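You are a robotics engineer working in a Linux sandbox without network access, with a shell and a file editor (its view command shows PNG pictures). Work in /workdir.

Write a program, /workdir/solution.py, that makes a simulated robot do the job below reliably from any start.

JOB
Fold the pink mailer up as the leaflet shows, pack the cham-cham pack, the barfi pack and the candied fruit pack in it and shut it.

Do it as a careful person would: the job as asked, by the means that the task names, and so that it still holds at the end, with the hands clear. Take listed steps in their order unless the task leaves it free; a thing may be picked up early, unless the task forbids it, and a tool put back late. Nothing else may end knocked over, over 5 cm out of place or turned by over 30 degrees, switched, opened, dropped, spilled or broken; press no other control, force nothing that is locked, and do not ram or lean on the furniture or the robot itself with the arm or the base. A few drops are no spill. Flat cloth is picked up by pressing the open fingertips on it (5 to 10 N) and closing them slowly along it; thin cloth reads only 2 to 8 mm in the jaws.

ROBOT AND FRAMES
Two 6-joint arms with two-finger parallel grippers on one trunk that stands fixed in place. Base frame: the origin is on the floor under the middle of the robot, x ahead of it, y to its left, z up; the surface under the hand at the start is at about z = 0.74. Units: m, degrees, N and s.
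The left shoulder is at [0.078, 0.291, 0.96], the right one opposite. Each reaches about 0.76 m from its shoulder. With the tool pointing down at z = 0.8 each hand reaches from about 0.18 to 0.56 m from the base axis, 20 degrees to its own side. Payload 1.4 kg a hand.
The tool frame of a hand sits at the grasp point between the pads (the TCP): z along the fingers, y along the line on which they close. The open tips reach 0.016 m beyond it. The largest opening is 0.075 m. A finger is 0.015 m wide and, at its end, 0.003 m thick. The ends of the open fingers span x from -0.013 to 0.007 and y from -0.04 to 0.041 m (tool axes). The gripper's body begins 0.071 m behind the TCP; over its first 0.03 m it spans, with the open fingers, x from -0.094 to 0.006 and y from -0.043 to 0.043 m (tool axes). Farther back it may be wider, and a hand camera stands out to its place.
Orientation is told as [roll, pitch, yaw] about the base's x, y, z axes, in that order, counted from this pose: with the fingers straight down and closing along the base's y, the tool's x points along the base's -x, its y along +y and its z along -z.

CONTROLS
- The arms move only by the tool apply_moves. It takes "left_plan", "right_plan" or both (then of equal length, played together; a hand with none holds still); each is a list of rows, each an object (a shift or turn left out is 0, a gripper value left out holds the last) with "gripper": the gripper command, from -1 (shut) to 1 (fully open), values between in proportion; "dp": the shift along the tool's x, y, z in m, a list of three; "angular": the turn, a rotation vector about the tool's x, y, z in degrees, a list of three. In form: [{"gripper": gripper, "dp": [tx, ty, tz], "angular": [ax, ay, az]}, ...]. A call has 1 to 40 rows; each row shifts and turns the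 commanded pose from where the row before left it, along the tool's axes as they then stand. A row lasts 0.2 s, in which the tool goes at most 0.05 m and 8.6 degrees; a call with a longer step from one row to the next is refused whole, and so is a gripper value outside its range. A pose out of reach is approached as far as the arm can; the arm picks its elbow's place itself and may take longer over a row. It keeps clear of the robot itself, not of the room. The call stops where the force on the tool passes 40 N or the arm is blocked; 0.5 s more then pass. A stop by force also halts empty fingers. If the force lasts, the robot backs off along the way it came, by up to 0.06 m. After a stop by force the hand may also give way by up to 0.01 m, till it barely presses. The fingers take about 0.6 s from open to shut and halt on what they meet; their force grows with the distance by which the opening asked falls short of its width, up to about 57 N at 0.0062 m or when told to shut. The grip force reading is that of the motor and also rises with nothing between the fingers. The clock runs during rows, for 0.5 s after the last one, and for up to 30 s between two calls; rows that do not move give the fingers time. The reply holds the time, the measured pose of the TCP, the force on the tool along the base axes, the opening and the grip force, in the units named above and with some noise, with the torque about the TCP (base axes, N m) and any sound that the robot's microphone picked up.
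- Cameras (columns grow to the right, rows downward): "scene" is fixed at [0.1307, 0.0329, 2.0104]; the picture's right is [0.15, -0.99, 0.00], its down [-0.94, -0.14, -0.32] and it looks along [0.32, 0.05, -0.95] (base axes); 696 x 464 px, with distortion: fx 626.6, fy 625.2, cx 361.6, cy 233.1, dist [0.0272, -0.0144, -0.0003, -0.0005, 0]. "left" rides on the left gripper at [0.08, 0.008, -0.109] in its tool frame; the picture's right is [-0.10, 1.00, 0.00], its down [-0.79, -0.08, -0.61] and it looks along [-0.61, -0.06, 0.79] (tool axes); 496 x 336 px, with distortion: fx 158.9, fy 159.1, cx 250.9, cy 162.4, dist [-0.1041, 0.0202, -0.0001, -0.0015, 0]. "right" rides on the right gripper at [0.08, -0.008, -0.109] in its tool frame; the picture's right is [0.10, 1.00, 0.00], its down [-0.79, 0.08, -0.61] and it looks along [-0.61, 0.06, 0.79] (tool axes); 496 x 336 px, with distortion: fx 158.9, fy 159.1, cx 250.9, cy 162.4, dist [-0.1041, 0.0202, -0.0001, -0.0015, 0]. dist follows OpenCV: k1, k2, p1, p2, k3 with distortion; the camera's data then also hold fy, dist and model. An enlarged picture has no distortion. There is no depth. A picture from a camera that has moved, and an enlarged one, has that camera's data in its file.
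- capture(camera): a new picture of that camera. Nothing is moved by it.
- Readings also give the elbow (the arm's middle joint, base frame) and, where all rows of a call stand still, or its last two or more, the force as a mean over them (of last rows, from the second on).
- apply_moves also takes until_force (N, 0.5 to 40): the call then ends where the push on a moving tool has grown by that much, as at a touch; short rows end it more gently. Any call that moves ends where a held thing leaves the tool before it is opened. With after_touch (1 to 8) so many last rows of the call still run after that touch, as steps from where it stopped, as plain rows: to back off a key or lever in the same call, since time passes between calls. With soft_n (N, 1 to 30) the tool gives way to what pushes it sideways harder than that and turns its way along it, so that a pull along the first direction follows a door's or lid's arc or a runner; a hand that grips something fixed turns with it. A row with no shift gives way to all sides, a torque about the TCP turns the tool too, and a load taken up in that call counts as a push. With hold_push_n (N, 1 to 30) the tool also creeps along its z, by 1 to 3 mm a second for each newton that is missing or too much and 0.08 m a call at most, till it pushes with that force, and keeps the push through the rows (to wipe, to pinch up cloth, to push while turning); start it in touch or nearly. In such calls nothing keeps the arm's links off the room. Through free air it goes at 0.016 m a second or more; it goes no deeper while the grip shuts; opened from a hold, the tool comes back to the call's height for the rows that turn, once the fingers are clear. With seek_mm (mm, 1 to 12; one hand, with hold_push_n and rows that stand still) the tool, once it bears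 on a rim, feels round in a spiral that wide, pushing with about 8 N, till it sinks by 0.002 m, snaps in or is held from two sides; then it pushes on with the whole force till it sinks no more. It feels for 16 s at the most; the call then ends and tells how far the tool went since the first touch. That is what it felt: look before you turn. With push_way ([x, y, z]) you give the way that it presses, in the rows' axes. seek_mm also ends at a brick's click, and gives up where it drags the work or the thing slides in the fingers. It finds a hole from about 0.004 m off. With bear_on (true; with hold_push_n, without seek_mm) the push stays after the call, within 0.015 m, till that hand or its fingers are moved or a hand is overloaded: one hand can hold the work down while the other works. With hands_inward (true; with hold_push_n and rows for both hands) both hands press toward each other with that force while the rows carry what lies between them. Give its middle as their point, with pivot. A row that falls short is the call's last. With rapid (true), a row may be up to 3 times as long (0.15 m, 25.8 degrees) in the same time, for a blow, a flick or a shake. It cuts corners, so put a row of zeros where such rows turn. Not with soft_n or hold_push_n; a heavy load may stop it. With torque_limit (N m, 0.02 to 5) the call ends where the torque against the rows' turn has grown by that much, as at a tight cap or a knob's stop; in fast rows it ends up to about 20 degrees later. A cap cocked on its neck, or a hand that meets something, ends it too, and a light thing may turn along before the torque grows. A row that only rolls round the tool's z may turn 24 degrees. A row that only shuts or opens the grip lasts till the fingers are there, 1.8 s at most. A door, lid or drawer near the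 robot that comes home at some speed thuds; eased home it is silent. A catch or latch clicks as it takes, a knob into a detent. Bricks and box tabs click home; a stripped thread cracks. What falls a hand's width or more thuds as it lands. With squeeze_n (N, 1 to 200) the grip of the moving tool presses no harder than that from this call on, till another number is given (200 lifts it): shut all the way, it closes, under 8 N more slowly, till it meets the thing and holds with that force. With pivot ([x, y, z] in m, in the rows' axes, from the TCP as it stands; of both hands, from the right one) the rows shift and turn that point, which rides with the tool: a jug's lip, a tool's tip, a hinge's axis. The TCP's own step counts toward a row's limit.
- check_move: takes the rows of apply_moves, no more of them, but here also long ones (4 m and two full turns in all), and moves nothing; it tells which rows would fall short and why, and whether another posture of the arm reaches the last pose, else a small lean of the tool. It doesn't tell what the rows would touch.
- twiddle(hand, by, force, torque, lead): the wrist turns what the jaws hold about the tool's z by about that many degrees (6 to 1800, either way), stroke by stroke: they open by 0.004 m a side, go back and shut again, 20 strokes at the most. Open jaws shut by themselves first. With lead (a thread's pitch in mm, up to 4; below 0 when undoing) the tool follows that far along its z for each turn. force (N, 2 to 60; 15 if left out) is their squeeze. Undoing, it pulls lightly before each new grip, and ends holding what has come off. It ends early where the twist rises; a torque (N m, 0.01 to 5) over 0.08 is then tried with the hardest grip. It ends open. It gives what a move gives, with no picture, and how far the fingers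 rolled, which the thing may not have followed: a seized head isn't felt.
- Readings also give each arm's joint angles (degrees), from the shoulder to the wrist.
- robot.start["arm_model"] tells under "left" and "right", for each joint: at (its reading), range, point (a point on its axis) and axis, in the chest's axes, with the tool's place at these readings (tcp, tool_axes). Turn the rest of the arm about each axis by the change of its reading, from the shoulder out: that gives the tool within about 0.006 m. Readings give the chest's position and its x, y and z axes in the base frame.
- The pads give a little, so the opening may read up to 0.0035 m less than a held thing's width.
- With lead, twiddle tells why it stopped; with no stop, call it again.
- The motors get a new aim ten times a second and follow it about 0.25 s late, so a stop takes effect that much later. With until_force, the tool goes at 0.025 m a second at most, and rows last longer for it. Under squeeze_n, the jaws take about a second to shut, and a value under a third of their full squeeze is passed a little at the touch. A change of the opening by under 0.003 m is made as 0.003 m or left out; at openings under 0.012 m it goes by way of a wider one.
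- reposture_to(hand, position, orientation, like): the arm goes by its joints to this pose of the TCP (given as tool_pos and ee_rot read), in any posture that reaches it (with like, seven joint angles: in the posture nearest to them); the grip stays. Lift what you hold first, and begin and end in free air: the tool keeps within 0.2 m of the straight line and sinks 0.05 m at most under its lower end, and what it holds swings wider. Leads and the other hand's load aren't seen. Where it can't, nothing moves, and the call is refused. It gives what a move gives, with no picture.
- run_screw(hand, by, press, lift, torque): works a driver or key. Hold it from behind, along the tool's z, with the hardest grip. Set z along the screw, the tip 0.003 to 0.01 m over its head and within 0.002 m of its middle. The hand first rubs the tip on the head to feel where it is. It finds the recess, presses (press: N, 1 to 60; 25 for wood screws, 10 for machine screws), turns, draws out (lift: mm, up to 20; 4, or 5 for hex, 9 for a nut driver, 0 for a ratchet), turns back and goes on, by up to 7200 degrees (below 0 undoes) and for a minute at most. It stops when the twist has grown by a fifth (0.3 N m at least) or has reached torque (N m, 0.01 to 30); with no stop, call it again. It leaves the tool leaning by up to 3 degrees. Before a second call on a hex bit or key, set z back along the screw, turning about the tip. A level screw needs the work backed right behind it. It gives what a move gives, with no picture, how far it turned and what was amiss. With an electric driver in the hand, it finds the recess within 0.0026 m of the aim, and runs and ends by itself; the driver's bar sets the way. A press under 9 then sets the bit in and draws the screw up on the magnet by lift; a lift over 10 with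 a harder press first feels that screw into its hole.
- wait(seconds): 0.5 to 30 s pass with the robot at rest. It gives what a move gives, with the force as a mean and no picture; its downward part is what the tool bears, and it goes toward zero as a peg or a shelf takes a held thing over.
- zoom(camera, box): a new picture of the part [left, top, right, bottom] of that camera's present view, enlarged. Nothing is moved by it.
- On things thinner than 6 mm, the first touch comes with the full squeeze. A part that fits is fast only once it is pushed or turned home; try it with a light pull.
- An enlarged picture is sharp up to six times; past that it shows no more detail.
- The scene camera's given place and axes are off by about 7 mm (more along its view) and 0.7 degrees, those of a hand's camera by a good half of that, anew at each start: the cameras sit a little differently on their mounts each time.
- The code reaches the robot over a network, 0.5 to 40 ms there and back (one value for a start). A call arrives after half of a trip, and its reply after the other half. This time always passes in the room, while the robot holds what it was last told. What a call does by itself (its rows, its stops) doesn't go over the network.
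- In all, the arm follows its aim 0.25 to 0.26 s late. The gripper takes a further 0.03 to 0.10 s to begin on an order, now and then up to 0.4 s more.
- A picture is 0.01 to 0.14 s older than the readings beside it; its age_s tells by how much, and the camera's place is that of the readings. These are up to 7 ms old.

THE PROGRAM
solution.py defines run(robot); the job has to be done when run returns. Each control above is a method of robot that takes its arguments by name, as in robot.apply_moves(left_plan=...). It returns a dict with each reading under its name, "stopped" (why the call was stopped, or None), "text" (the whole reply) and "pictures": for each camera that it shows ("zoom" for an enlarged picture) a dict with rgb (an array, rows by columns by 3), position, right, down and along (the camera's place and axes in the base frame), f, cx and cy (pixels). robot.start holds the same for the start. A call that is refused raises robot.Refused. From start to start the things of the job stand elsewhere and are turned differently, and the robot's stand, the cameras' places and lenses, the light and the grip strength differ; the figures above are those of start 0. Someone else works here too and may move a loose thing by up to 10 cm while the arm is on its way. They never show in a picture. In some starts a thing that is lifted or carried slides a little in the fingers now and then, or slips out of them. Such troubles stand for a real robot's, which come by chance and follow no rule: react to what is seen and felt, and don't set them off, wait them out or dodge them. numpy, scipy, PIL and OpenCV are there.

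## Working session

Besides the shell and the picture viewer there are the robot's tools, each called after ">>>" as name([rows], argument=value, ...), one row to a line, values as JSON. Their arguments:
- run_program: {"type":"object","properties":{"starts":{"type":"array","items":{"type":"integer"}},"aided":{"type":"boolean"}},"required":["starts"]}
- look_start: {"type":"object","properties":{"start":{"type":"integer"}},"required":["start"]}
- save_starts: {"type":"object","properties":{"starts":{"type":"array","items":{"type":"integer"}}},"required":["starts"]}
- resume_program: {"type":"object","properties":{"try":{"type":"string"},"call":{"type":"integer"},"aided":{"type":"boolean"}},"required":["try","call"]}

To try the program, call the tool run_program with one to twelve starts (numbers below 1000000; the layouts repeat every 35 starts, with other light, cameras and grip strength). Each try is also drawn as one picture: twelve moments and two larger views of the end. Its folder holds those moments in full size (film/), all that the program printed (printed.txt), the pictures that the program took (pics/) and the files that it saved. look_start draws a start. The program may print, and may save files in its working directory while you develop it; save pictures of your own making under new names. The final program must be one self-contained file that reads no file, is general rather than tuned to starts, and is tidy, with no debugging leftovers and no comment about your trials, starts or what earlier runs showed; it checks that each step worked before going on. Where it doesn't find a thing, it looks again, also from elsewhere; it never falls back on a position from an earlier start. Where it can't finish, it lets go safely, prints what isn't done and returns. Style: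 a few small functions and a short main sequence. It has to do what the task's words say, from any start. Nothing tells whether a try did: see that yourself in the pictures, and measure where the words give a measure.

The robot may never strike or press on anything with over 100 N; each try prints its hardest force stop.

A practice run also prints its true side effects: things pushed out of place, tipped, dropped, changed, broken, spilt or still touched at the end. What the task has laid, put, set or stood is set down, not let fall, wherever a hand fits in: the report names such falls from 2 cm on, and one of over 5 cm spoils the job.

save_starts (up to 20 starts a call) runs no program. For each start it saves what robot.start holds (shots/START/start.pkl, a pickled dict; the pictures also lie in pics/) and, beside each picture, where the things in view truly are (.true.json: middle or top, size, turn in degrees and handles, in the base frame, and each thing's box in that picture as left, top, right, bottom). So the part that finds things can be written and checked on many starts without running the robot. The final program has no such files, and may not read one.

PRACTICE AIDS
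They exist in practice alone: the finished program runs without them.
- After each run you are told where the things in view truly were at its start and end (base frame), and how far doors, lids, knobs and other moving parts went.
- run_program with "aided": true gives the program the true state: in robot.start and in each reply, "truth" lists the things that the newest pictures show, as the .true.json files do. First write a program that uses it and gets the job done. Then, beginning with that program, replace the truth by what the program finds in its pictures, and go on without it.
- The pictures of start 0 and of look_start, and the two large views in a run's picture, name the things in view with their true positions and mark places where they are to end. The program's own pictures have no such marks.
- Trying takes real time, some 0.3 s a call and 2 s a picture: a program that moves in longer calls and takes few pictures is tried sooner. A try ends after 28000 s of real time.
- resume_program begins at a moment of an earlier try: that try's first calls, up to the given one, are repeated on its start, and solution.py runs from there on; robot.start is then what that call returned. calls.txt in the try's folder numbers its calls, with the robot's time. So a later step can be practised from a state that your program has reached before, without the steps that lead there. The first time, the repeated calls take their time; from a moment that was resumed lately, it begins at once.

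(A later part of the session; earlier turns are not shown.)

>>> run_program(starts=[0,1,7,9,10,14,15,19,27,28,29,31], aided=true)

```text
start 0: the program ran to its end; ended at 36 s after 36 calls; force stops 0; side effects: none; picture: runs/062_start0/film.png
truly, at the start (base frame, m): pink mailer middle [0.466, 0.049, 0.741], turned 37.0 degrees; cham-cham pack middle [0.556, -0.168, 0.752], turned 93.0 degrees; pink mailer inside top [0.464, 0.052, 0.743], turned 37.0 degrees; barfi pack middle [0.458, 0.37, 0.75], turned -36.0 degrees; candied fruit pack middle [0.713, 0.017, 0.75], turned -84.0 degrees; pink mailer left inner wall middle [0.321, -0.06, 0.741], turned to -0.0 degrees (shut 90.0, open 0.0); pink mailer left wall top middle [0.346, -0.041, 0.741], turned to -0.0 degrees (shut 90.0, open 0.0); pink mailer left outer wall middle [0.372, -0.021, 0.741], turned to -0.0 degrees (shut 90.0, open 0.0); pink mailer left front ear middle [0.427, -0.079, 0.741], turned to -0.0 degrees (shut 90.0, open 0.0); pink mailer left lid wing middle [0.292, 0.118, 0.741], turned to 0.0 degrees (shut 90.0, open 0.0); pink mailer lid middle [0.371, 0.177, 0.741], turned to -0.0 degrees (shut 90.0, open 0.0); pink mailer tuck flap middle [0.326, 0.237, 0.741], turned to -0.0 degrees (shut 90.0, open 0.0); pink mailer left back ear middle [0.333, 0.048, 0.741], turned to 0.0 degrees (shut 90.0, open 0.0); pink mailer back wall middle [0.418, 0.113, 0.741], turned to -0.0 degrees (shut 90.0, open 0.0); steel leg sleeve middle [0.372, -0.327, 0.773], turned -90.0 degrees; brass pillar sleeve middle [0.424, -0.327, 0.789], turned -90.0 degrees
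truly, at the end (base frame, m): pink mailer middle [0.466, 0.049, 0.741], turned 37.0 degrees; cham-cham pack middle [0.556, -0.168, 0.752], turned 93.0 degrees; pink mailer inside top [0.464, 0.052, 0.743], turned 37.0 degrees; barfi pack middle [0.458, 0.37, 0.75], turned -36.0 degrees; candied fruit pack middle [0.713, 0.017, 0.75], turned -84.0 degrees; pink mailer tuck flap middle [0.326, 0.237, 0.741], turned to -0.0 degrees (shut 90.0, open 0.0); pink mailer left front ear middle [0.427, -0.079, 0.741], turned to -0.0 degrees (shut 90.0, open 0.0); pink mailer left inner wall middle [0.321, -0.06, 0.741], turned to -0.0 degrees (shut 90.0, open 0.0); pink mailer left wall top middle [0.346, -0.041, 0.741], turned to -0.0 degrees (shut 90.0, open 0.0); pink mailer right lid wing middle [0.449, 0.235, 0.741], turned to 0.0 degrees (shut 90.0, open 0.0); pink mailer left outer wall middle [0.372, -0.021, 0.741], turned to -0.0 degrees (shut 90.0, open 0.0); pink mailer lid middle [0.371, 0.177, 0.741], turned to -0.0 degrees (shut 90.0, open 0.0); brass pillar sleeve middle [0.424, -0.327, 0.789], turned -90.0 degrees; steel leg sleeve middle [0.372, -0.327, 0.773], turned -90.0 degrees; pink mailer left back ear middle [0.333, 0.048, 0.741], turned to 0.0 degrees (shut 90.0, open 0.0); pink mailer right back ear middle [0.505, 0.176, 0.741], turned to 0.0 degrees (shut 90.0, open 0.0)
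truly, parts that move: pink mailer left inner wall turns from 90 (shut) to 0 (open) degrees: -0 at the start, -0 to -0 on the way, -0 at the end; pink mailer left wall top turns from 90 (shut) to 0 (open) degrees: -0 at the start, -0 to -0 on the way, -0 at the end; pink mailer left outer wall turns from 90 (shut) to 0 (open) degrees: -0 at the start, -0 to -0 on the way, -0 at the end; pink mailer left front ear turns from 90 (shut) to 0 (open) degrees: -0 at the start, -0 to -0 on the way, -0 at the end; pink mailer left lid wing turns from 90 (shut) to 0 (open) degrees: 0 at the start, 0 to 0 on the way, 0 at the end; pink mailer lid turns from 90 (shut) to 0 (open) degrees: -0 at the start, -0 to -0 on the way, -0 at the end; pink mailer tuck flap turns from 90 (shut) to 0 (open) degrees: -0 at the start, -0 to -0 on the way, -0 at the end; pink mailer left back ear turns from 90 (shut) to 0 (open) degrees: 0 at the start, 0 to 0 on the way, 0 at the end

start 1: the program ran to its end; ended at 34 s after 36 calls; force stops 0; side effects: none; picture: runs/062_start1/film.png
truly, at the start (base frame, m): pink mailer middle [0.416, 0.039, 0.741], turned 130.0 degrees; cham-cham pack middle [0.424, -0.27, 0.752], turned -25.0 degrees; pink mailer inside top [0.412, 0.036, 0.743], turned 130.0 degrees; barfi pack middle [0.391, 0.291, 0.75], turned -166.0 degrees; candied fruit pack middle [0.472, -0.183, 0.75], turned 164.0 degrees; pink mailer right wall top middle [0.319, 0.154, 0.741], turned to -0.0 degrees (shut 90.0, open 0.0); pink mailer right outer wall middle [0.34, 0.129, 0.741], turned to -0.0 degrees (shut 90.0, open 0.0); pink mailer right inner wall middle [0.299, 0.178, 0.741], turned to -0.0 degrees (shut 90.0, open 0.0); pink mailer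 left lid wing middle [0.356, -0.139, 0.741], turned to 0.0 degrees (shut 90.0, open 0.0); pink mailer right back ear middle [0.286, 0.071, 0.741], turned to 0.0 degrees (shut 90.0, open 0.0); pink mailer tuck flap middle [0.236, -0.112, 0.741], turned to -0.0 degrees (shut 90.0, open 0.0); pink mailer lid middle [0.293, -0.063, 0.741], turned to -0.0 degrees (shut 90.0, open 0.0); pink mailer right front ear middle [0.407, 0.172, 0.741], turned to -0.0 degrees (shut 90.0, open 0.0); pink mailer left back ear middle [0.424, -0.094, 0.741], turned to 0.0 degrees (shut 90.0, open 0.0); pink mailer back wall middle [0.354, -0.013, 0.741], turned to -0.0 degrees (shut 90.0, open 0.0); pink mailer right lid wing middle [0.23, 0.012, 0.741], turned to 0.0 degrees (shut 90.0, open 0.0)
truly, at the end (base frame, m): pink mailer middle [0.416, 0.039, 0.741], turned 130.0 degrees; cham-cham pack middle [0.424, -0.27, 0.752], turned -25.0 degrees; pink mailer inside top [0.412, 0.036, 0.743], turned 130.0 degrees; barfi pack middle [0.391, 0.291, 0.75], turned -166.0 degrees; candied fruit pack middle [0.472, -0.183, 0.75], turned 164.0 degrees; pink mailer right inner wall middle [0.299, 0.178, 0.741], turned to -0.0 degrees (shut 90.0, open 0.0); pink mailer right wall top middle [0.319, 0.154, 0.741], turned to -0.0 degrees (shut 90.0, open 0.0); pink mailer left lid wing middle [0.356, -0.139, 0.741], turned to 0.0 degrees (shut 90.0, open 0.0); pink mailer right outer wall middle [0.34, 0.129, 0.741], turned to -0.0 degrees (shut 90.0, open 0.0); pink mailer right front ear middle [0.407, 0.172, 0.741], turned to -0.0 degrees (shut 90.0, open 0.0); brass pillar sleeve middle [0.324, -0.377, 0.789], turned -90.0 degrees; pink mailer tuck flap middle [0.236, -0.112, 0.741],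 turned to -0.0 degrees (shut 90.0, open 0.0); steel leg sleeve middle [0.272, -0.377, 0.773], turned -90.0 degrees; pink mailer lid middle [0.293, -0.063, 0.741], turned to -0.0 degrees (shut 90.0, open 0.0); pink mailer left back ear middle [0.424, -0.094, 0.741], turned to 0.0 degrees (shut 90.0, open 0.0); pink mailer right back ear middle [0.286, 0.071, 0.741], turned to 0.0 degrees (shut 90.0, open 0.0)
truly, parts that move: pink mailer right wall top turns from 90 (shut) to 0 (open) degrees: -0 at the start, -0 to -0 on the way, -0 at the end; pink mailer right outer wall turns from 90 (shut) to 0 (open) degrees: -0 at the start, -0 to -0 on the way, -0 at the end; pink mailer right inner wall turns from 90 (shut) to 0 (open) degrees: -0 at the start, -0 to -0 on the way, -0 at the end; pink mailer left lid wing turns from 90 (shut) to 0 (open) degrees: 0 at the start, 0 to 0 on the way, 0 at the end; pink mailer right back ear turns from 90 (shut) to 0 (open) degrees: 0 at the start, 0 to 0 on the way, 0 at the end; pink mailer tuck flap turns from 90 (shut) to 0 (open) degrees: -0 at the start, -0 to -0 on the way, -0 at the end; pink mailer lid turns from 90 (shut) to 0 (open) degrees: -0 at the start, -0 to -0 on the way, -0 at the end; pink mailer right front ear turns from 90 (shut) to 0 (open) degrees: -0 at the start, -0 to -0 on the way, -0 at the end

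start 7: the program ran to its end; ended at 36 s after 36 calls; force stops 0; side effects: none; picture: runs/062_start7/film.png
truly, at the start (base frame, m): pink mailer middle [0.303, -0.181, 0.741], turned -62.0 degrees; cham-cham pack middle [0.28, -0.388, 0.752], turned 30.0 degrees; pink mailer inside top [0.307, -0.179, 0.743], turned -62.0 degrees; barfi pack middle [0.349, 0.21, 0.75], turned 77.0 degrees; candied fruit pack middle [0.522, -0.27, 0.75], turned -12.0 degrees; pink mailer left wall top middle [0.232, -0.049, 0.741], turned to -0.0 degrees (shut 90.0, open 0.0); pink mailer left inner wall middle [0.217, -0.021, 0.741], turned to -0.0 degrees (shut 90.0, open 0.0); pink mailer left back ear middle [0.322, -0.049, 0.741], turned to 0.0 degrees (shut 90.0, open 0.0); pink mailer left outer wall middle [0.248, -0.078, 0.741], turned to -0.0 degrees (shut 90.0, open 0.0); brass pillar sleeve middle [0.324, -0.477, 0.789], turned -90.0 degrees; pink mailer left lid wing middle [0.398, -0.019, 0.741], turned to 0.0 degrees (shut 90.0, open 0.0); steel leg sleeve middle [0.272, -0.477, 0.773], turned -90.0 degrees; pink mailer right front ear middle [0.285, -0.313, 0.741], turned to -0.0 degrees (shut 90.0, open 0.0); pink mailer right inner wall middle [0.389, -0.341, 0.741], turned to -0.0 degrees (shut 90.0, open 0.0); pink mailer right wall top middle [0.374, -0.313, 0.741], turned to -0.0 degrees (shut 90.0, open 0.0); pink mailer left front ear middle [0.183, -0.124, 0.741], turned to -0.0 degrees (shut 90.0, open 0.0)
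truly, at the end (base frame, m): pink mailer middle [0.303, -0.181, 0.741], turned -62.0 degrees; cham-cham pack middle [0.28, -0.388, 0.752], turned 30.0 degrees; pink mailer inside top [0.307, -0.179, 0.743], turned -62.0 degrees; barfi pack middle [0.349, 0.21, 0.75], turned 77.0 degrees; candied fruit pack middle [0.522, -0.27, 0.75], turned -12.0 degrees; pink mailer right outer wall middle [0.359, -0.285, 0.741], turned to -0.0 degrees (shut 90.0, open 0.0); pink mailer right front ear middle [0.285, -0.313, 0.741], turned to -0.0 degrees (shut 90.0, open 0.0); pink mailer right wall top middle [0.374, -0.313, 0.741], turned to -0.0 degrees (shut 90.0, open 0.0); pink mailer right inner wall middle [0.389, -0.341, 0.741], turned to -0.0 degrees (shut 90.0, open 0.0); pink mailer front wall middle [0.233, -0.219, 0.741], turned to 0.0 degrees (shut 90.0, open 0.0); pink mailer right back ear middle [0.424, -0.238, 0.741], turned to 0.0 degrees (shut 90.0, open 0.0); pink mailer back wall middle [0.374, -0.143, 0.741], turned to -0.0 degrees (shut 90.0, open 0.0); brass pillar sleeve middle [0.324, -0.477, 0.789], turned -90.0 degrees; steel leg sleeve middle [0.272, -0.477, 0.773], turned -90.0 degrees; pink mailer right lid wing middle [0.49, -0.192, 0.741], turned to 0.0 degrees (shut 90.0, open 0.0); pink mailer left lid wing middle [0.398, -0.019, 0.741], turned to 0.0 degrees (shut 90.0, open 0.0)
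truly, parts that move: pink mailer left wall top turns from 90 (shut) to 0 (open) degrees: -0 at the start, -0 to -0 on the way, -0 at the end; pink mailer left inner wall turns from 90 (shut) to 0 (open) degrees: -0 at the start, -0 to -0 on the way, -0 at the end; pink mailer left back ear turns from 90 (shut) to 0 (open) degrees: 0 at the start, 0 to 0 on the way, 0 at the end; pink mailer left outer wall turns from 90 (shut) to 0 (open) degrees: -0 at the start, -0 to -0 on the way, -0 at the end; pink mailer left lid wing turns from 90 (shut) to 0 (open) degrees: 0 at the start, 0 to 0 on the way, 0 at the end; pink mailer right front ear turns from 90 (shut) to 0 (open) degrees: -0 at the start, -0 to -0 on the way, -0 at the end; pink mailer right inner wall turns from 90 (shut) to 0 (open) degrees: -0 at the start, -0 to -0 on the way, -0 at the end; pink mailer right wall top turns from 90 (shut) to 0 (open) degrees: -0 at the start, -0 to -0 on the way, -0 at the end

start 9: the program ran to its end; ended at 34 s after 36 calls; force stops 0; side effects: none; picture: runs/062_start9/film.png
truly, at the start (base frame, m): pink mailer middle [0.311, 0.017, 0.741], turned -95.0 degrees; cham-cham pack middle [0.348, -0.258, 0.752], turned -106.0 degrees; pink mailer inside top [0.315, 0.017, 0.743], turned -95.0 degrees; barfi pack middle [0.443, 0.32, 0.75], turned -22.0 degrees; candied fruit pack middle [0.458, -0.296, 0.75], turned 144.0 degrees; pink mailer left wall top middle [0.323, 0.167, 0.741], turned to -0.0 degrees (shut 90.0, open 0.0); pink mailer left inner wall middle [0.326, 0.198, 0.741], turned to -0.0 degrees (shut 90.0, open 0.0); pink mailer left outer wall middle [0.32, 0.135, 0.741], turned to -0.0 degrees (shut 90.0, open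 0.0); pink mailer left back ear middle [0.398, 0.118, 0.741], turned to 0.0 degrees (shut 90.0, open 0.0); pink mailer right inner wall middle [0.296, -0.163, 0.741], turned to -0.0 degrees (shut 90.0, open 0.0); pink mailer right wall top middle [0.299, -0.132, 0.741], turned to -0.0 degrees (shut 90.0, open 0.0); pink mailer right back ear middle [0.381, -0.096, 0.741], turned to 0.0 degrees (shut 90.0, open 0.0); pink mailer right outer wall middle [0.301, -0.1, 0.741], turned to -0.0 degrees (shut 90.0, open 0.0); pink mailer right lid wing middle [0.462, -0.093, 0.741], turned to 0.0 degrees (shut 90.0, open 0.0); pink mailer left front ear middle [0.241, 0.131, 0.741], turned to -0.0 degrees (shut 90.0, open 0.0); pink mailer left lid wing middle [0.478, 0.102, 0.741], turned to 0.0 degrees (shut 90.0, open 0.0)
truly, at the end (base frame, m): pink mailer middle [0.311, 0.017, 0.741], turned -95.0 degrees; cham-cham pack middle [0.348, -0.258, 0.752], turned -106.0 degrees; pink mailer inside top [0.315, 0.017, 0.743], turned -95.0 degrees; barfi pack middle [0.443, 0.32, 0.75], turned -22.0 degrees; candied fruit pack middle [0.458, -0.296, 0.75], turned 144.0 degrees; pink mailer left inner wall middle [0.326, 0.198, 0.741], turned to -0.0 degrees (shut 90.0, open 0.0); pink mailer left wall top middle [0.323, 0.167, 0.741], turned to -0.0 degrees (shut 90.0, open 0.0); pink mailer right inner wall middle [0.296, -0.163, 0.741], turned to -0.0 degrees (shut 90.0, open 0.0); pink mailer right wall top middle [0.299, -0.132, 0.741], turned to -0.0 degrees (shut 90.0, open 0.0); pink mailer left outer wall middle [0.32, 0.135, 0.741], turned to -0.0 degrees (shut 90.0, open 0.0); pink mailer right outer wall middle [0.301, -0.1, 0.741], turned to -0.0 degrees (shut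 90.0, open 0.0); pink mailer right back ear middle [0.381, -0.096, 0.741], turned to 0.0 degrees (shut 90.0, open 0.0); brass pillar sleeve middle [0.324, -0.377, 0.789], turned -90.0 degrees; pink mailer left back ear middle [0.398, 0.118, 0.741], turned to 0.0 degrees (shut 90.0, open 0.0); pink mailer left front ear middle [0.241, 0.131, 0.741], turned to -0.0 degrees (shut 90.0, open 0.0); steel leg sleeve middle [0.272, -0.377, 0.773], turned -90.0 degrees
truly, parts that move: pink mailer left wall top turns from 90 (shut) to 0 (open) degrees: -0 at the start, -0 to -0 on the way, -0 at the end; pink mailer left inner wall turns from 90 (shut) to 0 (open) degrees: -0 at the start, -0 to -0 on the way, -0 at the end; pink mailer left outer wall turns from 90 (shut) to 0 (open) degrees: -0 at the start, -0 to -0 on the way, -0 at the end; pink mailer left back ear turns from 90 (shut) to 0 (open) degrees: 0 at the start, 0 to 0 on the way, 0 at the end; pink mailer right inner wall turns from 90 (shut) to 0 (open) degrees: -0 at the start, -0 to -0 on the way, -0 at the end; pink mailer right wall top turns from 90 (shut) to 0 (open) degrees: -0 at the start, -0 to -0 on the way, -0 at the end; pink mailer right back ear turns from 90 (shut) to 0 (open) degrees: 0 at the start, 0 to 0 on the way, 0 at the end; pink mailer right outer wall turns from 90 (shut) to 0 (open) degrees: -0 at the start, -0 to -0 on the way, -0 at the end

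start 10: the program ran to its end; ended at 36 s after 36 calls; force stops 0; side effects: none; picture: runs/062_start10/film.png
truly, at the start (base frame, m): pink mailer middle [0.372, 0.064, 0.741], turned -31.0 degrees; cham-cham pack middle [0.639, -0.111, 0.752], turned -177.0 degrees; pink mailer inside top [0.374, 0.067, 0.743], turned -31.0 degrees; barfi pack middle [0.32, 0.31, 0.75], turned 58.0 degrees; candied fruit pack middle [0.416, -0.185, 0.75], turned -87.0 degrees; pink mailer front wall middle [0.331, -0.005, 0.741], turned to 0.0 degrees (shut 90.0, open 0.0); pink mailer right front ear middle [0.424, -0.059, 0.741], turned to -0.0 degrees (shut 90.0, open 0.0); pink mailer left back ear middle [0.32, 0.186, 0.741], turned to 0.0 degrees (shut 90.0, open 0.0); pink mailer left outer wall middle [0.271, 0.124, 0.741], turned to -0.0 degrees (shut 90.0, open 0.0); pink mailer left wall top middle [0.243, 0.14, 0.741], turned to -0.0 degrees (shut 90.0, open 0.0); pink mailer left front ear middle [0.239, 0.05, 0.741], turned to -0.0 degrees (shut 90.0, open 0.0); pink mailer left inner wall middle [0.216, 0.156, 0.741], turned to -0.0 degrees (shut 90.0, open 0.0); pink mailer right outer wall middle [0.473, 0.004, 0.741], turned to -0.0 degrees (shut 90.0, open 0.0); pink mailer left lid wing middle [0.369, 0.251, 0.741], turned to 0.0 degrees (shut 90.0, open 0.0); pink mailer back wall middle [0.413, 0.133, 0.741], turned to -0.0 degrees (shut 90.0, open 0.0); pink mailer right wall top middle [0.501, -0.013, 0.741], turned to -0.0 degrees (shut 90.0, open 0.0)
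truly, at the end (base frame, m): pink mailer middle [0.372, 0.064, 0.741], turned -31.0 degrees; cham-cham pack middle [0.639, -0.111, 0.752], turned -177.0 degrees; pink mailer inside top [0.374, 0.067, 0.743], turned -31.0 degrees; barfi pack middle [0.32, 0.31, 0.75], turned 58.0 degrees; candied fruit pack middle [0.416, -0.185, 0.75], turned -87.0 degrees; pink mailer left lid wing middle [0.369, 0.251, 0.741], turned to 0.0 degrees (shut 90.0, open 0.0); pink mailer right front ear middle [0.424, -0.059, 0.741], turned to -0.0 degrees (shut 90.0, open 0.0); pink mailer left back ear middle [0.32, 0.186, 0.741], turned to 0.0 degrees (shut 90.0, open 0.0); pink mailer front wall middle [0.331, -0.005, 0.741], turned to 0.0 degrees (shut 90.0, open 0.0); pink mailer lid middle [0.453, 0.201, 0.741], turned to -0.0 degrees (shut 90.0, open 0.0); pink mailer tuck flap middle [0.491, 0.266, 0.741], turned to -0.0 degrees (shut 90.0, open 0.0); brass pillar sleeve middle [0.374, -0.327, 0.789], turned -90.0 degrees; steel leg sleeve middle [0.322, -0.327, 0.773], turned -90.0 degrees; pink mailer back wall middle [0.413, 0.133, 0.741], turned to -0.0 degrees (shut 90.0, open 0.0); pink mailer left wall top middle [0.243, 0.14, 0.741], turned to -0.0 degrees (shut 90.0, open 0.0); pink mailer left inner wall middle [0.216, 0.156, 0.741], turned to -0.0 degrees (shut 90.0, open 0.0)
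truly, parts that move: pink mailer front wall turns from 90 (shut) to 0 (open) degrees: 0 at the start, 0 to 0 on the way, 0 at the end; pink mailer right front ear turns from 90 (shut) to 0 (open) degrees: -0 at the start, -0 to -0 on the way, -0 at the end; pink mailer left back ear turns from 90 (shut) to 0 (open) degrees: 0 at the start, 0 to 0 on the way, 0 at the end; pink mailer left outer wall turns from 90 (shut) to 0 (open) degrees: -0 at the start, -0 to -0 on the way, -0 at the end; pink mailer left wall top turns from 90 (shut) to 0 (open) degrees: -0 at the start, -0 to -0 on the way, -0 at the end; pink mailer left front ear turns from 90 (shut) to 0 (open) degrees: -0 at the start, -0 to -0 on the way, -0 at the end; pink mailer left inner wall turns from 90 (shut) to 0 (open) degrees: -0 at the start, -0 to -0 on the way, -0 at the end; pink mailer right outer wall turns from 90 (shut) to 0 (open) degrees: -0 at the start, -0 to -0 on the way, -0 at the end

start 14: the program ran to its end; ended at 35 s after 36 calls; force stops 0; side effects: none; picture: runs/062_start14/film.png
truly, at the start (base frame, m): pink mailer middle [0.353, -0.029, 0.741], turned -119.0 degrees; cham-cham pack middle [0.534, -0.403, 0.752], turned 40.0 degrees; pink mailer inside top [0.356, -0.031, 0.743], turned -119.0 degrees; barfi pack middle [0.514, 0.119, 0.75], turned -97.0 degrees; candied fruit pack middle [0.532, -0.289, 0.75], turned 51.0 degrees; pink mailer left front ear middle [0.336, 0.103, 0.741], turned to -0.0 degrees (shut 90.0, open 0.0); pink mailer front wall middle [0.283, 0.01, 0.741], turned to -0.0 degrees (shut 90.0, open 0.0); pink mailer left outer wall middle [0.41, 0.074, 0.741], turned to -0.0 degrees (shut 90.0, open 0.0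); steel leg sleeve middle [0.322, -0.532, 0.773], turned -90.0 degrees; pink mailer left wall top middle [0.426, 0.102, 0.741], turned to -0.0 degrees (shut 90.0, open 0.0); steel leg sleeve middle [0.322, -0.477, 0.773], turned -90.0 degrees; steel leg sleeve middle [0.322, -0.587, 0.773], turned -90.0 degrees; pink mailer left inner wall middle [0.441, 0.129, 0.741], turned to -0.0 degrees (shut 90.0, open 0.0); brass pillar sleeve middle [0.374, -0.532, 0.789], turned -90.0 degrees; brass pillar sleeve middle [0.374, -0.477, 0.789], turned -90.0 degrees; brass pillar sleeve middle [0.374, -0.587, 0.789], turned -90.0 degrees
truly, at the end (base frame, m): pink mailer middle [0.353, -0.029, 0.741], turned -119.0 degrees; cham-cham pack middle [0.534, -0.403, 0.752], turned 40.0 degrees; pink mailer inside top [0.356, -0.031, 0.743], turned -119.0 degrees; barfi pack middle [0.514, 0.119, 0.75], turned -97.0 degrees; candied fruit pack middle [0.532, -0.289, 0.75], turned 51.0 degrees; pink mailer left front ear middle [0.336, 0.103, 0.741], turned to -0.0 degrees (shut 90.0, open 0.0); pink mailer right inner wall middle [0.264, -0.187, 0.741], turned to 0.0 degrees (shut 90.0, open 0.0); pink mailer right wall top middle [0.279, -0.16, 0.741], turned to -0.0 degrees (shut 90.0, open 0.0); pink mailer right back ear middle [0.369, -0.161, 0.741], turned to 0.0 degrees (shut 90.0, open 0.0); pink mailer left wall top middle [0.426, 0.102, 0.741], turned to -0.0 degrees (shut 90.0, open 0.0); pink mailer left inner wall middle [0.441, 0.129, 0.741], turned to -0.0 degrees (shut 90.0, open 0.0); pink mailer left outer wall middle [0.41, 0.074, 0.741], turned to -0.0 degrees (shut 90.0, open 0.0); pink mailer right outer wall middle [0.295, -0.131, 0.741], turned to 0.0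 degrees (shut 90.0, open 0.0); pink mailer right lid wing middle [0.444, -0.193, 0.741], turned to 0.0 degrees (shut 90.0, open 0.0); pink mailer front wall middle [0.283, 0.01, 0.741], turned to -0.0 degrees (shut 90.0, open 0.0); brass pillar sleeve middle [0.374, -0.477, 0.789], turned -90.0 degrees
truly, parts that move: pink mailer left front ear turns from 90 (shut) to 0 (open) degrees: -0 at the start, -0 to -0 on the way, -0 at the end; pink mailer front wall turns from 90 (shut) to 0 (open) degrees: -0 at the start, -0 to -0 on the way, -0 at the end; pink mailer left outer wall turns from 90 (shut) to 0 (open) degrees: -0 at the start, -0 to -0 on the way, -0 at the end; pink mailer left wall top turns from 90 (shut) to 0 (open) degrees: -0 at the start, -0 to -0 on the way, -0 at the end; pink mailer left inner wall turns from 90 (shut) to 0 (open) degrees: -0 at the start, -0 to -0 on the way, -0 at the end; pink mailer right inner wall turns from 90 (shut) to 0 (open) degrees: 0 at the start, 0 to 0 on the way, 0 at the end; pink mailer right wall top turns from 90 (shut) to 0 (open) degrees: -0 at the start, -0 to -0 on the way, -0 at the end; pink mailer right back ear turns from 90 (shut) to 0 (open) degrees: 0 at the start, 0 to 0 on the way, 0 at the end

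start 15: the program ran to its end; ended at 35 s after 36 calls; force stops 0; side effects: none; picture: runs/062_start15/film.png
truly, at the start (base frame, m): pink mailer middle [0.332, 0.029, 0.741], turned -91.0 degrees; cham-cham pack middle [0.276, -0.361, 0.752], turned 178.0 degrees; pink mailer inside top [0.336, 0.029, 0.743], turned -91.0 degrees; barfi pack middle [0.478, 0.18, 0.75], turned -11.0 degrees; candied fruit pack middle [0.392, -0.288, 0.75], turned 170.0 degrees; pink mailer front wall middle [0.252, 0.031, 0.741], turned to 0.0 degrees (shut 90.0, open 0.0); pink mailer right inner wall middle [0.328, -0.152, 0.741], turned to -0.0 degrees (shut 90.0, open 0.0); pink mailer left front ear middle [0.255, 0.138, 0.741], turned to -0.0 degrees (shut 90.0, open 0.0); pink mailer right wall top middle [0.329, -0.121, 0.741], turned to -0.0 degrees (shut 90.0, open 0.0); pink mailer left outer wall middle [0.335, 0.147, 0.741], turned to -0.0 degrees (shut 90.0, open 0.0); pink mailer right outer wall middle [0.329, -0.088, 0.741], turned to -0.0 degrees (shut 90.0, open 0.0); pink mailer right front ear middle [0.25, -0.076, 0.741], turned to -0.0 degrees (shut 90.0, open 0.0); pink mailer left wall top middle [0.335, 0.179, 0.741], turned to -0.0 degrees (shut 90.0, open 0.0); pink mailer back wall middle [0.413, 0.027, 0.741], turned to -0.0 degrees (shut 90.0, open 0.0); pink mailer left inner wall middle [0.336, 0.211, 0.741], turned to -0.0 degrees (shut 90.0, open 0.0); pink mailer left back ear middle [0.414, 0.135, 0.741], turned to 0.0 degrees (shut 90.0, open 0.0)
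truly, at the end (base frame, m): pink mailer middle [0.332, 0.029, 0.741], turned -91.0 degrees; cham-cham pack middle [0.276, -0.361, 0.752], turned 178.0 degrees; pink mailer inside top [0.336, 0.029, 0.743], turned -91.0 degrees; barfi pack middle [0.478, 0.18, 0.75], turned -11.0 degrees; candied fruit pack middle [0.392, -0.288, 0.75], turned 170.0 degrees; pink mailer left inner wall middle [0.336, 0.211, 0.741], turned to -0.0 degrees (shut 90.0, open 0.0); pink mailer right inner wall middle [0.328, -0.152, 0.741], turned to -0.0 degrees (shut 90.0, open 0.0); pink mailer left wall top middle [0.335, 0.179, 0.741], turned to -0.0 degrees (shut 90.0, open 0.0); pink mailer right wall top middle [0.329, -0.121, 0.741], turned to -0.0 degrees (shut 90.0, open 0.0); pink mailer left outer wall middle [0.335, 0.147, 0.741], turned to -0.0 degrees (shut 90.0, open 0.0); pink mailer right outer wall middle [0.329, -0.088, 0.741], turned to -0.0 degrees (shut 90.0, open 0.0); pink mailer left front ear middle [0.255, 0.138, 0.741], turned to -0.0 degrees (shut 90.0, open 0.0); pink mailer right front ear middle [0.25, -0.076, 0.741], turned to -0.0 degrees (shut 90.0, open 0.0); pink mailer right back ear middle [0.409, -0.08, 0.741], turned to 0.0 degrees (shut 90.0, open 0.0); pink mailer left back ear middle [0.414, 0.135, 0.741], turned to 0.0 degrees (shut 90.0, open 0.0); pink mailer right lid wing middle [0.489, -0.073, 0.741], turned to 0.0 degrees (shut 90.0, open 0.0)
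truly, parts that move: pink mailer front wall turns from 90 (shut) to 0 (open) degrees: 0 at the start, 0 to 0 on the way, 0 at the end; pink mailer right inner wall turns from 90 (shut) to 0 (open) degrees: -0 at the start, -0 to -0 on the way, -0 at the end; pink mailer left front ear turns from 90 (shut) to 0 (open) degrees: -0 at the start, -0 to -0 on the way, -0 at the end; pink mailer right wall top turns from 90 (shut) to 0 (open) degrees: -0 at the start, -0 to -0 on the way, -0 at the end; pink mailer left outer wall turns from 90 (shut) to 0 (open) degrees: -0 at the start, -0 to -0 on the way, -0 at the end; pink mailer right outer wall turns from 90 (shut) to 0 (open) degrees: -0 at the start, -0 to -0 on the way, -0 at the end; pink mailer right front ear turns from 90 (shut) to 0 (open) degrees: -0 at the start, -0 to -0 on the way, -0 at the end; pink mailer left wall top turns from 90 (shut) to 0 (open) degrees: -0 at the start, -0 to -0 on the way, -0 at the end

start 19: the program ran to its end; ended at 34 s after 36 calls; force stops 0; side effects: none; picture: runs/062_start19/film.png
truly, at the start (base frame, m): pink mailer middle [0.476, 0.055, 0.741], turned -90.0 degrees; cham-cham pack middle [0.571, -0.272, 0.752], turned 71.0 degrees; pink mailer inside top [0.48, 0.055, 0.743], turned -90.0 degrees; barfi pack middle [0.612, 0.261, 0.75], turned -177.0 degrees; candied fruit pack middle [0.652, -0.146, 0.75], turned 18.0 degrees; pink mailer left front ear middle [0.398, 0.163, 0.741], turned to -0.0 degrees (shut 90.0, open 0.0); pink mailer front wall middle [0.396, 0.056, 0.741], turned to 0.0 degrees (shut 90.0, open 0.0); steel leg sleeve middle [0.422, -0.487, 0.773], turned -90.0 degrees; steel leg sleeve middle [0.422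, -0.432, 0.773], turned -90.0 degrees; press spindle middle [0.448, -0.542, 0.786], turned 90.0 degrees; steel leg sleeve middle [0.422, -0.377, 0.773], turned -90.0 degrees; brass pillar sleeve middle [0.474, -0.487, 0.789], turned -90.0 degrees; brass pillar sleeve middle [0.474, -0.432, 0.789], turned -90.0 degrees; pink mailer left outer wall middle [0.477, 0.173, 0.741], turned to -0.0 degrees (shut 90.0, open 0.0); brass pillar sleeve middle [0.474, -0.377, 0.789], turned -90.0 degrees; pink mailer left wall top middle [0.477, 0.205, 0.741], turned to -0.0 degrees (shut 90.0, open 0.0)
truly, at the end (base frame, m): pink mailer middle [0.476, 0.055, 0.741], turned -90.0 degrees; cham-cham pack middle [0.571, -0.272, 0.752], turned 71.0 degrees; pink mailer inside top [0.48, 0.055, 0.743], turned -90.0 degrees; barfi pack middle [0.612, 0.261, 0.75], turned -177.0 degrees; candied fruit pack middle [0.652, -0.146, 0.75], turned 18.0 degrees; pink mailer right inner wall middle [0.475, -0.126, 0.741], turned to -0.0 degrees (shut 90.0, open 0.0); pink mailer left inner wall middle [0.478, 0.237, 0.741], turned to -0.0 degrees (shut 90.0, open 0.0); pink mailer right wall top middle [0.476, -0.095, 0.741], turned to -0.0 degrees (shut 90.0, open 0.0); pink mailer left wall top middle [0.477, 0.205, 0.741], turned to -0.0 degrees (shut 90.0, open 0.0); pink mailer left front ear middle [0.398, 0.163, 0.741], turned to -0.0 degrees (shut 90.0, open 0.0); pink mailer right front ear middle [0.397, -0.052, 0.741], turned to -0.0 degrees (shut 90.0, open 0.0); pink mailer left outer wall middle [0.477, 0.173, 0.741], turned to -0.0 degrees (shut 90.0, open 0.0); pink mailer right outer wall middle [0.476, -0.062, 0.741], turned to -0.0 degrees (shut 90.0, open 0.0); pink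 mailer right back ear middle [0.555, -0.053, 0.741], turned to 0.0 degrees (shut 90.0, open 0.0); pink mailer left back ear middle [0.556, 0.162, 0.741], turned to 0.0 degrees (shut 90.0, open 0.0); brass pillar sleeve middle [0.474, -0.377, 0.789], turned -90.0 degrees
truly, parts that move: pink mailer left front ear turns from 90 (shut) to 0 (open) degrees: -0 at the start, -0 to -0 on the way, -0 at the end; pink mailer front wall turns from 90 (shut) to 0 (open) degrees: 0 at the start, 0 to 0 on the way, 0 at the end; pink mailer left outer wall turns from 90 (shut) to 0 (open) degrees: -0 at the start, -0 to -0 on the way, -0 at the end; pink mailer left wall top turns from 90 (shut) to 0 (open) degrees: -0 at the start, -0 to -0 on the way, -0 at the end; pink mailer left inner wall turns from 90 (shut) to 0 (open) degrees: -0 at the start, -0 to -0 on the way, -0 at the end; pink mailer right inner wall turns from 90 (shut) to 0 (open) degrees: -0 at the start, -0 to -0 on the way, -0 at the end; pink mailer right wall top turns from 90 (shut) to 0 (open) degrees: -0 at the start, -0 to -0 on the way, -0 at the end; pink mailer right outer wall turns from 90 (shut) to 0 (open) degrees: -0 at the start, -0 to -0 on the way, -0 at the end

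start 27: the program ran to its end; ended at 35 s after 36 calls; force stops 0; side effects: none; picture: runs/062_start27/film.png
truly, at the start (base frame, m): pink mailer middle [0.518, 0.027, 0.741], turned 71.0 degrees; cham-cham pack middle [0.423, -0.301, 0.752], turned 31.0 degrees; pink mailer inside top [0.514, 0.028, 0.743], turned 71.0 degrees; barfi pack middle [0.43, 0.266, 0.75], turned 34.0 degrees; candied fruit pack middle [0.73, -0.209, 0.75], turned -157.0 degrees; pink mailer tuck flap middle [0.297, 0.105, 0.741], turned to -0.0 degrees (shut 90.0, open 0.0); pink mailer lid middle [0.367, 0.08, 0.741], turned to -0.0 degrees (shut 90.0, open 0.0); pink mailer left inner wall middle [0.458, -0.144, 0.741], turned to -0.0 degrees (shut 90.0, open 0.0); pink mailer right lid wing middle [0.4, 0.172, 0.741], turned to 0.0 degrees (shut 90.0, open 0.0); pink mailer left wall top middle [0.468, -0.115, 0.741], turned to -0.0 degrees (shut 90.0, open 0.0); pink mailer left back ear middle [0.408, -0.048, 0.741], turned to 0.0 degrees (shut 90.0, open 0.0); pink mailer left lid wing middle [0.335, -0.013, 0.741], turned to 0.0 degrees (shut 90.0, open 0.0); pink mailer left outer wall middle [0.479, -0.084, 0.741], turned to -0.0 degrees (shut 90.0, open 0.0); pink mailer back wall middle [0.442, 0.053, 0.741], turned to -0.0 degrees (shut 90.0, open 0.0); pink mailer right back ear middle [0.479, 0.154, 0.741], turned to 0.0 degrees (shut 90.0, open 0.0); pink mailer left front ear middle [0.557, -0.101, 0.741], turned to -0.0 degrees (shut 90.0, open 0.0)
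truly, at the end (base frame, m): pink mailer middle [0.518, 0.027, 0.741], turned 71.0 degrees; cham-cham pack middle [0.423, -0.301, 0.752], turned 31.0 degrees; pink mailer inside top [0.514, 0.028, 0.743], turned 71.0 degrees; barfi pack middle [0.43, 0.266, 0.75], turned 34.0 degrees; candied fruit pack middle [0.73, -0.209, 0.75], turned -157.0 degrees; pink mailer left inner wall middle [0.458, -0.144, 0.741], turned to -0.0 degrees (shut 90.0, open 0.0); pink mailer left wall top middle [0.468, -0.115, 0.741], turned to -0.0 degrees (shut 90.0, open 0.0); pink mailer right lid wing middle [0.4, 0.172, 0.741], turned to 0.0 degrees (shut 90.0, open 0.0); pink mailer left outer wall middle [0.479, -0.084, 0.741], turned to -0.0 degrees (shut 90.0, open 0.0); pink mailer left back ear middle [0.408, -0.048, 0.741], turned to 0.0 degrees (shut 90.0, open 0.0); pink mailer right back ear middle [0.479, 0.154, 0.741], turned to 0.0 degrees (shut 90.0, open 0.0); pink mailer left front ear middle [0.557, -0.101, 0.741], turned to -0.0 degrees (shut 90.0, open 0.0); pink mailer left lid wing middle [0.335, -0.013, 0.741], turned to 0.0 degrees (shut 90.0, open 0.0); pink mailer lid middle [0.367, 0.08, 0.741], turned to -0.0 degrees (shut 90.0, open 0.0); pink mailer tuck flap middle [0.297, 0.105, 0.741], turned to -0.0 degrees (shut 90.0, open 0.0); pink mailer right inner wall middle [0.578, 0.198, 0.741], turned to -0.0 degrees (shut 90.0, open 0.0)
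truly, parts that move: pink mailer tuck flap turns from 90 (shut) to 0 (open) degrees: -0 at the start, -0 to -0 on the way, -0 at the end; pink mailer lid turns from 90 (shut) to 0 (open) degrees: -0 at the start, -0 to -0 on the way, -0 at the end; pink mailer left inner wall turns from 90 (shut) to 0 (open) degrees: -0 at the start, -0 to -0 on the way, -0 at the end; pink mailer right lid wing turns from 90 (shut) to 0 (open) degrees: 0 at the start, 0 to 0 on the way, 0 at the end; pink mailer left wall top turns from 90 (shut) to 0 (open) degrees: -0 at the start, -0 to -0 on the way, -0 at the end; pink mailer left back ear turns from 90 (shut) to 0 (open) degrees: 0 at the start, 0 to 0 on the way, 0 at the end; pink mailer left lid wing turns from 90 (shut) to 0 (open) degrees: 0 at the start, 0 to 0 on the way, 0 at the end; pink mailer left outer wall turns from 90 (shut) to 0 (open) degrees: -0 at the start, -0 to -0 on the way, -0 at the end

start 28: the program ran to its end; ended at 36 s after 36 calls; force stops 0; side effects: none; picture: runs/062_start28/film.png
truly, at the start (base frame, m): pink mailer middle [0.334, 0.119, 0.741], turned -89.0 degrees; cham-cham pack middle [0.278, -0.136, 0.752], turned 107.0 degrees; pink mailer inside top [0.338, 0.119, 0.743], turned -89.0 degrees; barfi pack middle [0.305, 0.382, 0.75], turned -145.0 degrees; candied fruit pack middle [0.468, -0.174, 0.75], turned 145.0 degrees; press spindle middle [0.348, -0.442, 0.786], turned 90.0 degrees; brass pillar sleeve middle [0.374, -0.387, 0.789], turned -90.0 degrees; steel leg sleeve middle [0.322, -0.387, 0.773], turned -90.0 degrees; brass pillar sleeve middle [0.374, -0.332, 0.789], turned -90.0 degrees; steel leg sleeve middle [0.322, -0.332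, 0.773], turned -90.0 degrees; peg board middle [0.348, -0.357, 0.754], turned -90.0 degrees; brass pillar sleeve middle [0.374, -0.277, 0.789], turned -90.0 degrees; steel leg sleeve middle [0.322, -0.277, 0.773], turned -90.0 degrees; pink mailer left outer wall middle [0.332, 0.236, 0.741], turned to -0.0 degrees (shut 90.0, open 0.0); pink mailer left wall top middle [0.332, 0.269, 0.741], turned to -0.0 degrees (shut 90.0, open 0.0); pink mailer left inner wall middle [0.331, 0.3, 0.741], turned to -0.0 degrees (shut 90.0, open 0.0)
truly, at the end (base frame, m): pink mailer middle [0.334, 0.119, 0.741], turned -89.0 degrees; cham-cham pack middle [0.278, -0.136, 0.752], turned 107.0 degrees; pink mailer inside top [0.338, 0.119, 0.743], turned -89.0 degrees; barfi pack middle [0.305, 0.382, 0.75], turned -145.0 degrees; candied fruit pack middle [0.468, -0.174, 0.75], turned 145.0 degrees; pink mailer left inner wall middle [0.331, 0.3, 0.741], turned to -0.0 degrees (shut 90.0, open 0.0); pink mailer left wall top middle [0.332, 0.269, 0.741], turned to -0.0 degrees (shut 90.0, open 0.0); pink mailer left outer wall middle [0.332, 0.236, 0.741], turned to -0.0 degrees (shut 90.0, open 0.0); pink mailer right inner wall middle [0.336, -0.063, 0.741], turned to -0.0 degrees (shut 90.0, open 0.0); brass pillar sleeve middle [0.374, -0.277, 0.789], turned -90.0 degrees; pink mailer right wall top middle [0.335, -0.031, 0.741], turned to -0.0 degrees (shut 90.0, open 0.0); pink mailer left front ear middle [0.253, 0.225, 0.741], turned to -0.0 degrees (shut 90.0, open 0.0); steel leg sleeve middle [0.322, -0.277, 0.773], turned -90.0 degrees; pink mailer left back ear middle [0.411, 0.227, 0.741], turned to 0.0 degrees (shut 90.0, open 0.0); pink mailer right outer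 wall middle [0.335, 0.001, 0.741], turned to -0.0 degrees (shut 90.0, open 0.0); pink mailer right front ear middle [0.256, 0.01, 0.741], turned to -0.0 degrees (shut 90.0, open 0.0)
truly, parts that move: pink mailer left outer wall turns from 90 (shut) to 0 (open) degrees: -0 at the start, -0 to -0 on the way, -0 at the end; pink mailer left wall top turns from 90 (shut) to 0 (open) degrees: -0 at the start, -0 to -0 on the way, -0 at the end; pink mailer left inner wall turns from 90 (shut) to 0 (open) degrees: -0 at the start, -0 to -0 on the way, -0 at the end; pink mailer left front ear turns from 90 (shut) to 0 (open) degrees: -0 at the start, -0 to -0 on the way, -0 at the end; pink mailer left back ear turns from 90 (shut) to 0 (open) degrees: 0 at the start, 0 to 0 on the way, 0 at the end; pink mailer right back ear turns from 90 (shut) to 0 (open) degrees: 0 at the start, 0 to 0 on the way, 0 at the end; pink mailer right inner wall turns from 90 (shut) to 0 (open) degrees: -0 at the start, -0 to -0 on the way, -0 at the end; pink mailer right wall top turns from 90 (shut) to 0 (open) degrees: -0 at the start, -0 to -0 on the way, -0 at the end

start 29: the program ran to its end; ended at 36 s after 36 calls; force stops 0; side effects: none; picture: runs/062_start29/film.png
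truly, at the start (base frame, m): pink mailer middle [0.465, 0.04, 0.741], turned 55.0 degrees; cham-cham pack middle [0.664, -0.225, 0.752], turned 119.0 degrees; pink mailer inside top [0.462, 0.042, 0.743], turned 55.0 degrees; barfi pack middle [0.551, 0.389, 0.75], turned -155.0 degrees; candied fruit pack middle [0.495, -0.209, 0.75], turned 36.0 degrees; pink mailer lid middle [0.334, 0.131, 0.741], turned to -0.0 degrees (shut 90.0, open 0.0); pink mailer left lid wing middle [0.278, 0.051, 0.741], turned to -0.0 degrees (shut 90.0, open 0.0); pink mailer tuck flap middle [0.273, 0.174, 0.741], turned to -0.0 degrees (shut 90.0, open 0.0); pink mailer back wall middle [0.399, 0.086, 0.741], turned to -0.0 degrees (shut 90.0, open 0.0); pink mailer left back ear middle [0.339, -0.003, 0.741], turned to 0.0 degrees (shut 90.0, open 0.0); pink mailer right lid wing middle [0.39, 0.212, 0.741], turned to 0.0 degrees (shut 90.0, open 0.0); pink mailer right back ear middle [0.462, 0.173, 0.741], turned to 0.0 degrees (shut 90.0, open 0.0); pink mailer left inner wall middle [0.361, -0.109, 0.741], turned to 0.0 degrees (shut 90.0, open 0.0); pink mailer left outer wall middle [0.398, -0.057, 0.741], turned to -0.0 degrees (shut 90.0, open 0.0); pink mailer left wall top middle [0.379, -0.083, 0.741], turned to 0.0 degrees (shut 90.0, open 0.0); pink mailer right outer wall middle [0.532, 0.136, 0.741], turned to -0.0 degrees (shut 90.0, open 0.0)
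truly, at the end (base frame, m): pink mailer middle [0.465, 0.04, 0.741], turned 55.0 degrees; cham-cham pack middle [0.664, -0.225, 0.752], turned 119.0 degrees; pink mailer inside top [0.462, 0.042, 0.743], turned 55.0 degrees; barfi pack middle [0.551, 0.389, 0.75], turned -155.0 degrees; candied fruit pack middle [0.495, -0.209, 0.75], turned 36.0 degrees; pink mailer left inner wall middle [0.361, -0.109, 0.741], turned to 0.0 degrees (shut 90.0, open 0.0); pink mailer left wall top middle [0.379, -0.083, 0.741], turned to 0.0 degrees (shut 90.0, open 0.0); pink mailer right lid wing middle [0.39, 0.212, 0.741], turned to 0.0 degrees (shut 90.0, open 0.0); pink mailer left outer wall middle [0.398, -0.057, 0.741], turned to -0.0 degrees (shut 90.0, open 0.0); pink mailer left front ear middle [0.468, -0.094, 0.741], turned to -0.0 degrees (shut 90.0, open 0.0); pink mailer tuck flap middle [0.273, 0.174, 0.741], turned to -0.0 degrees (shut 90.0, open 0.0); pink mailer left back ear middle [0.339, -0.003, 0.741], turned to 0.0 degrees (shut 90.0, open 0.0); pink mailer lid middle [0.334, 0.131, 0.741], turned to -0.0 degrees (shut 90.0, open 0.0); pink mailer right back ear middle [0.462, 0.173, 0.741], turned to 0.0 degrees (shut 90.0, open 0.0); steel leg sleeve middle [0.422, -0.327, 0.773], turned -90.0 degrees; brass pillar sleeve middle [0.474, -0.327, 0.789], turned -90.0 degrees
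truly, parts that move: pink mailer lid turns from 90 (shut) to 0 (open) degrees: -0 at the start, -0 to -0 on the way, -0 at the end; pink mailer left lid wing turns from 90 (shut) to 0 (open) degrees: -0 at the start, -0 to -0 on the way, -0 at the end; pink mailer tuck flap turns from 90 (shut) to 0 (open) degrees: -0 at the start, -0 to -0 on the way, -0 at the end; pink mailer back wall turns from 90 (shut) to 0 (open) degrees: -0 at the start, -0 to -0 on the way, -0 at the end; pink mailer left back ear turns from 90 (shut) to 0 (open) degrees: 0 at the start, 0 to 0 on the way, 0 at the end; pink mailer right lid wing turns from 90 (shut) to 0 (open) degrees: 0 at the start, 0 to 0 on the way, 0 at the end; pink mailer right back ear turns from 90 (shut) to 0 (open) degrees: 0 at the start, 0 to 0 on the way, 0 at the end; pink mailer left inner wall turns from 90 (shut) to 0 (open) degrees: 0 at the start, 0 to 0 on the way, 0 at the end

start 31: the program ran to its end; ended at 36 s after 36 calls; force stops 0; side effects: none; picture: runs/062_start31/film.png
truly, at the start (base frame, m): pink mailer middle [0.444, 0.133, 0.741], turned -84.0 degrees; cham-cham pack middle [0.395, -0.177, 0.752], turned 145.0 degrees; pink mailer inside top [0.448, 0.133, 0.743], turned -84.0 degrees; barfi pack middle [0.357, 0.395, 0.75], turned 11.0 degrees; candied fruit pack middle [0.612, -0.038, 0.75], turned 61.0 degrees; pink mailer left front ear middle [0.354, 0.231, 0.741], turned to -0.0 degrees (shut 90.0, open 0.0); pink mailer left outer wall middle [0.431, 0.25, 0.741], turned to -0.0 degrees (shut 90.0, open 0.0); pink mailer left wall top middle [0.428, 0.282, 0.741], turned to -0.0 degrees (shut 90.0, open 0.0); pink mailer left inner wall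 middle [0.425, 0.313, 0.741], turned to -0.0 degrees (shut 90.0, open 0.0); pink mailer front wall middle [0.364, 0.125, 0.741], turned to 0.0 degrees (shut 90.0, open 0.0); pink mailer right front ear middle [0.376, 0.018, 0.741], turned to -0.0 degrees (shut 90.0, open 0.0); pink mailer left back ear middle [0.511, 0.248, 0.741], turned to 0.0 degrees (shut 90.0, open 0.0); pink mailer right wall top middle [0.459, -0.016, 0.741], turned to -0.0 degrees (shut 90.0, open 0.0); pink mailer right outer wall middle [0.456, 0.016, 0.741], turned to -0.0 degrees (shut 90.0, open 0.0); pink mailer right inner wall middle [0.463, -0.047, 0.741], turned to -0.0 degrees (shut 90.0, open 0.0); pink mailer back wall middle [0.524, 0.141, 0.741], turned to -0.0 degrees (shut 90.0, open 0.0)
truly, at the end (base frame, m): pink mailer middle [0.444, 0.133, 0.741], turned -84.0 degrees; cham-cham pack middle [0.395, -0.177, 0.752], turned 145.0 degrees; pink mailer inside top [0.448, 0.133, 0.743], turned -84.0 degrees; barfi pack middle [0.357, 0.395, 0.75], turned 11.0 degrees; candied fruit pack middle [0.612, -0.038, 0.75], turned 61.0 degrees; pink mailer left wall top middle [0.428, 0.282, 0.741], turned to -0.0 degrees (shut 90.0, open 0.0); pink mailer left inner wall middle [0.425, 0.313, 0.741], turned to -0.0 degrees (shut 90.0, open 0.0); pink mailer left outer wall middle [0.431, 0.25, 0.741], turned to -0.0 degrees (shut 90.0, open 0.0); brass pillar sleeve middle [0.424, -0.277, 0.789], turned -90.0 degrees; pink mailer left front ear middle [0.354, 0.231, 0.741], turned to -0.0 degrees (shut 90.0, open 0.0); steel leg sleeve middle [0.372, -0.277, 0.773], turned -90.0 degrees; pink mailer right inner wall middle [0.463, -0.047, 0.741], turned to -0.0 degrees (shut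 90.0, open 0.0); pink mailer left back ear middle [0.511, 0.248, 0.741], turned to 0.0 degrees (shut 90.0, open 0.0); pink mailer right wall top middle [0.459, -0.016, 0.741], turned to -0.0 degrees (shut 90.0, open 0.0); brass pillar sleeve middle [0.424, -0.332, 0.789], turned -90.0 degrees; pink mailer right front ear middle [0.376, 0.018, 0.741], turned to -0.0 degrees (shut 90.0, open 0.0)
truly, parts that move: pink mailer left front ear turns from 90 (shut) to 0 (open) degrees: -0 at the start, -0 to -0 on the way, -0 at the end; pink mailer left outer wall turns from 90 (shut) to 0 (open) degrees: -0 at the start, -0 to -0 on the way, -0 at the end; pink mailer left wall top turns from 90 (shut) to 0 (open) degrees: -0 at the start, -0 to -0 on the way, -0 at the end; pink mailer left inner wall turns from 90 (shut) to 0 (open) degrees: -0 at the start, -0 to -0 on the way, -0 at the end; pink mailer front wall turns from 90 (shut) to 0 (open) degrees: 0 at the start, 0 to 0 on the way, 0 at the end; pink mailer right front ear turns from 90 (shut) to 0 (open) degrees: -0 at the start, -0 to -0 on the way, -0 at the end; pink mailer left back ear turns from 90 (shut) to 0 (open) degrees: 0 at the start, 0 to 0 on the way, 0 at the end; pink mailer right wall top turns from 90 (shut) to 0 (open) degrees: -0 at the start, -0 to -0 on the way, -0 at the end
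```

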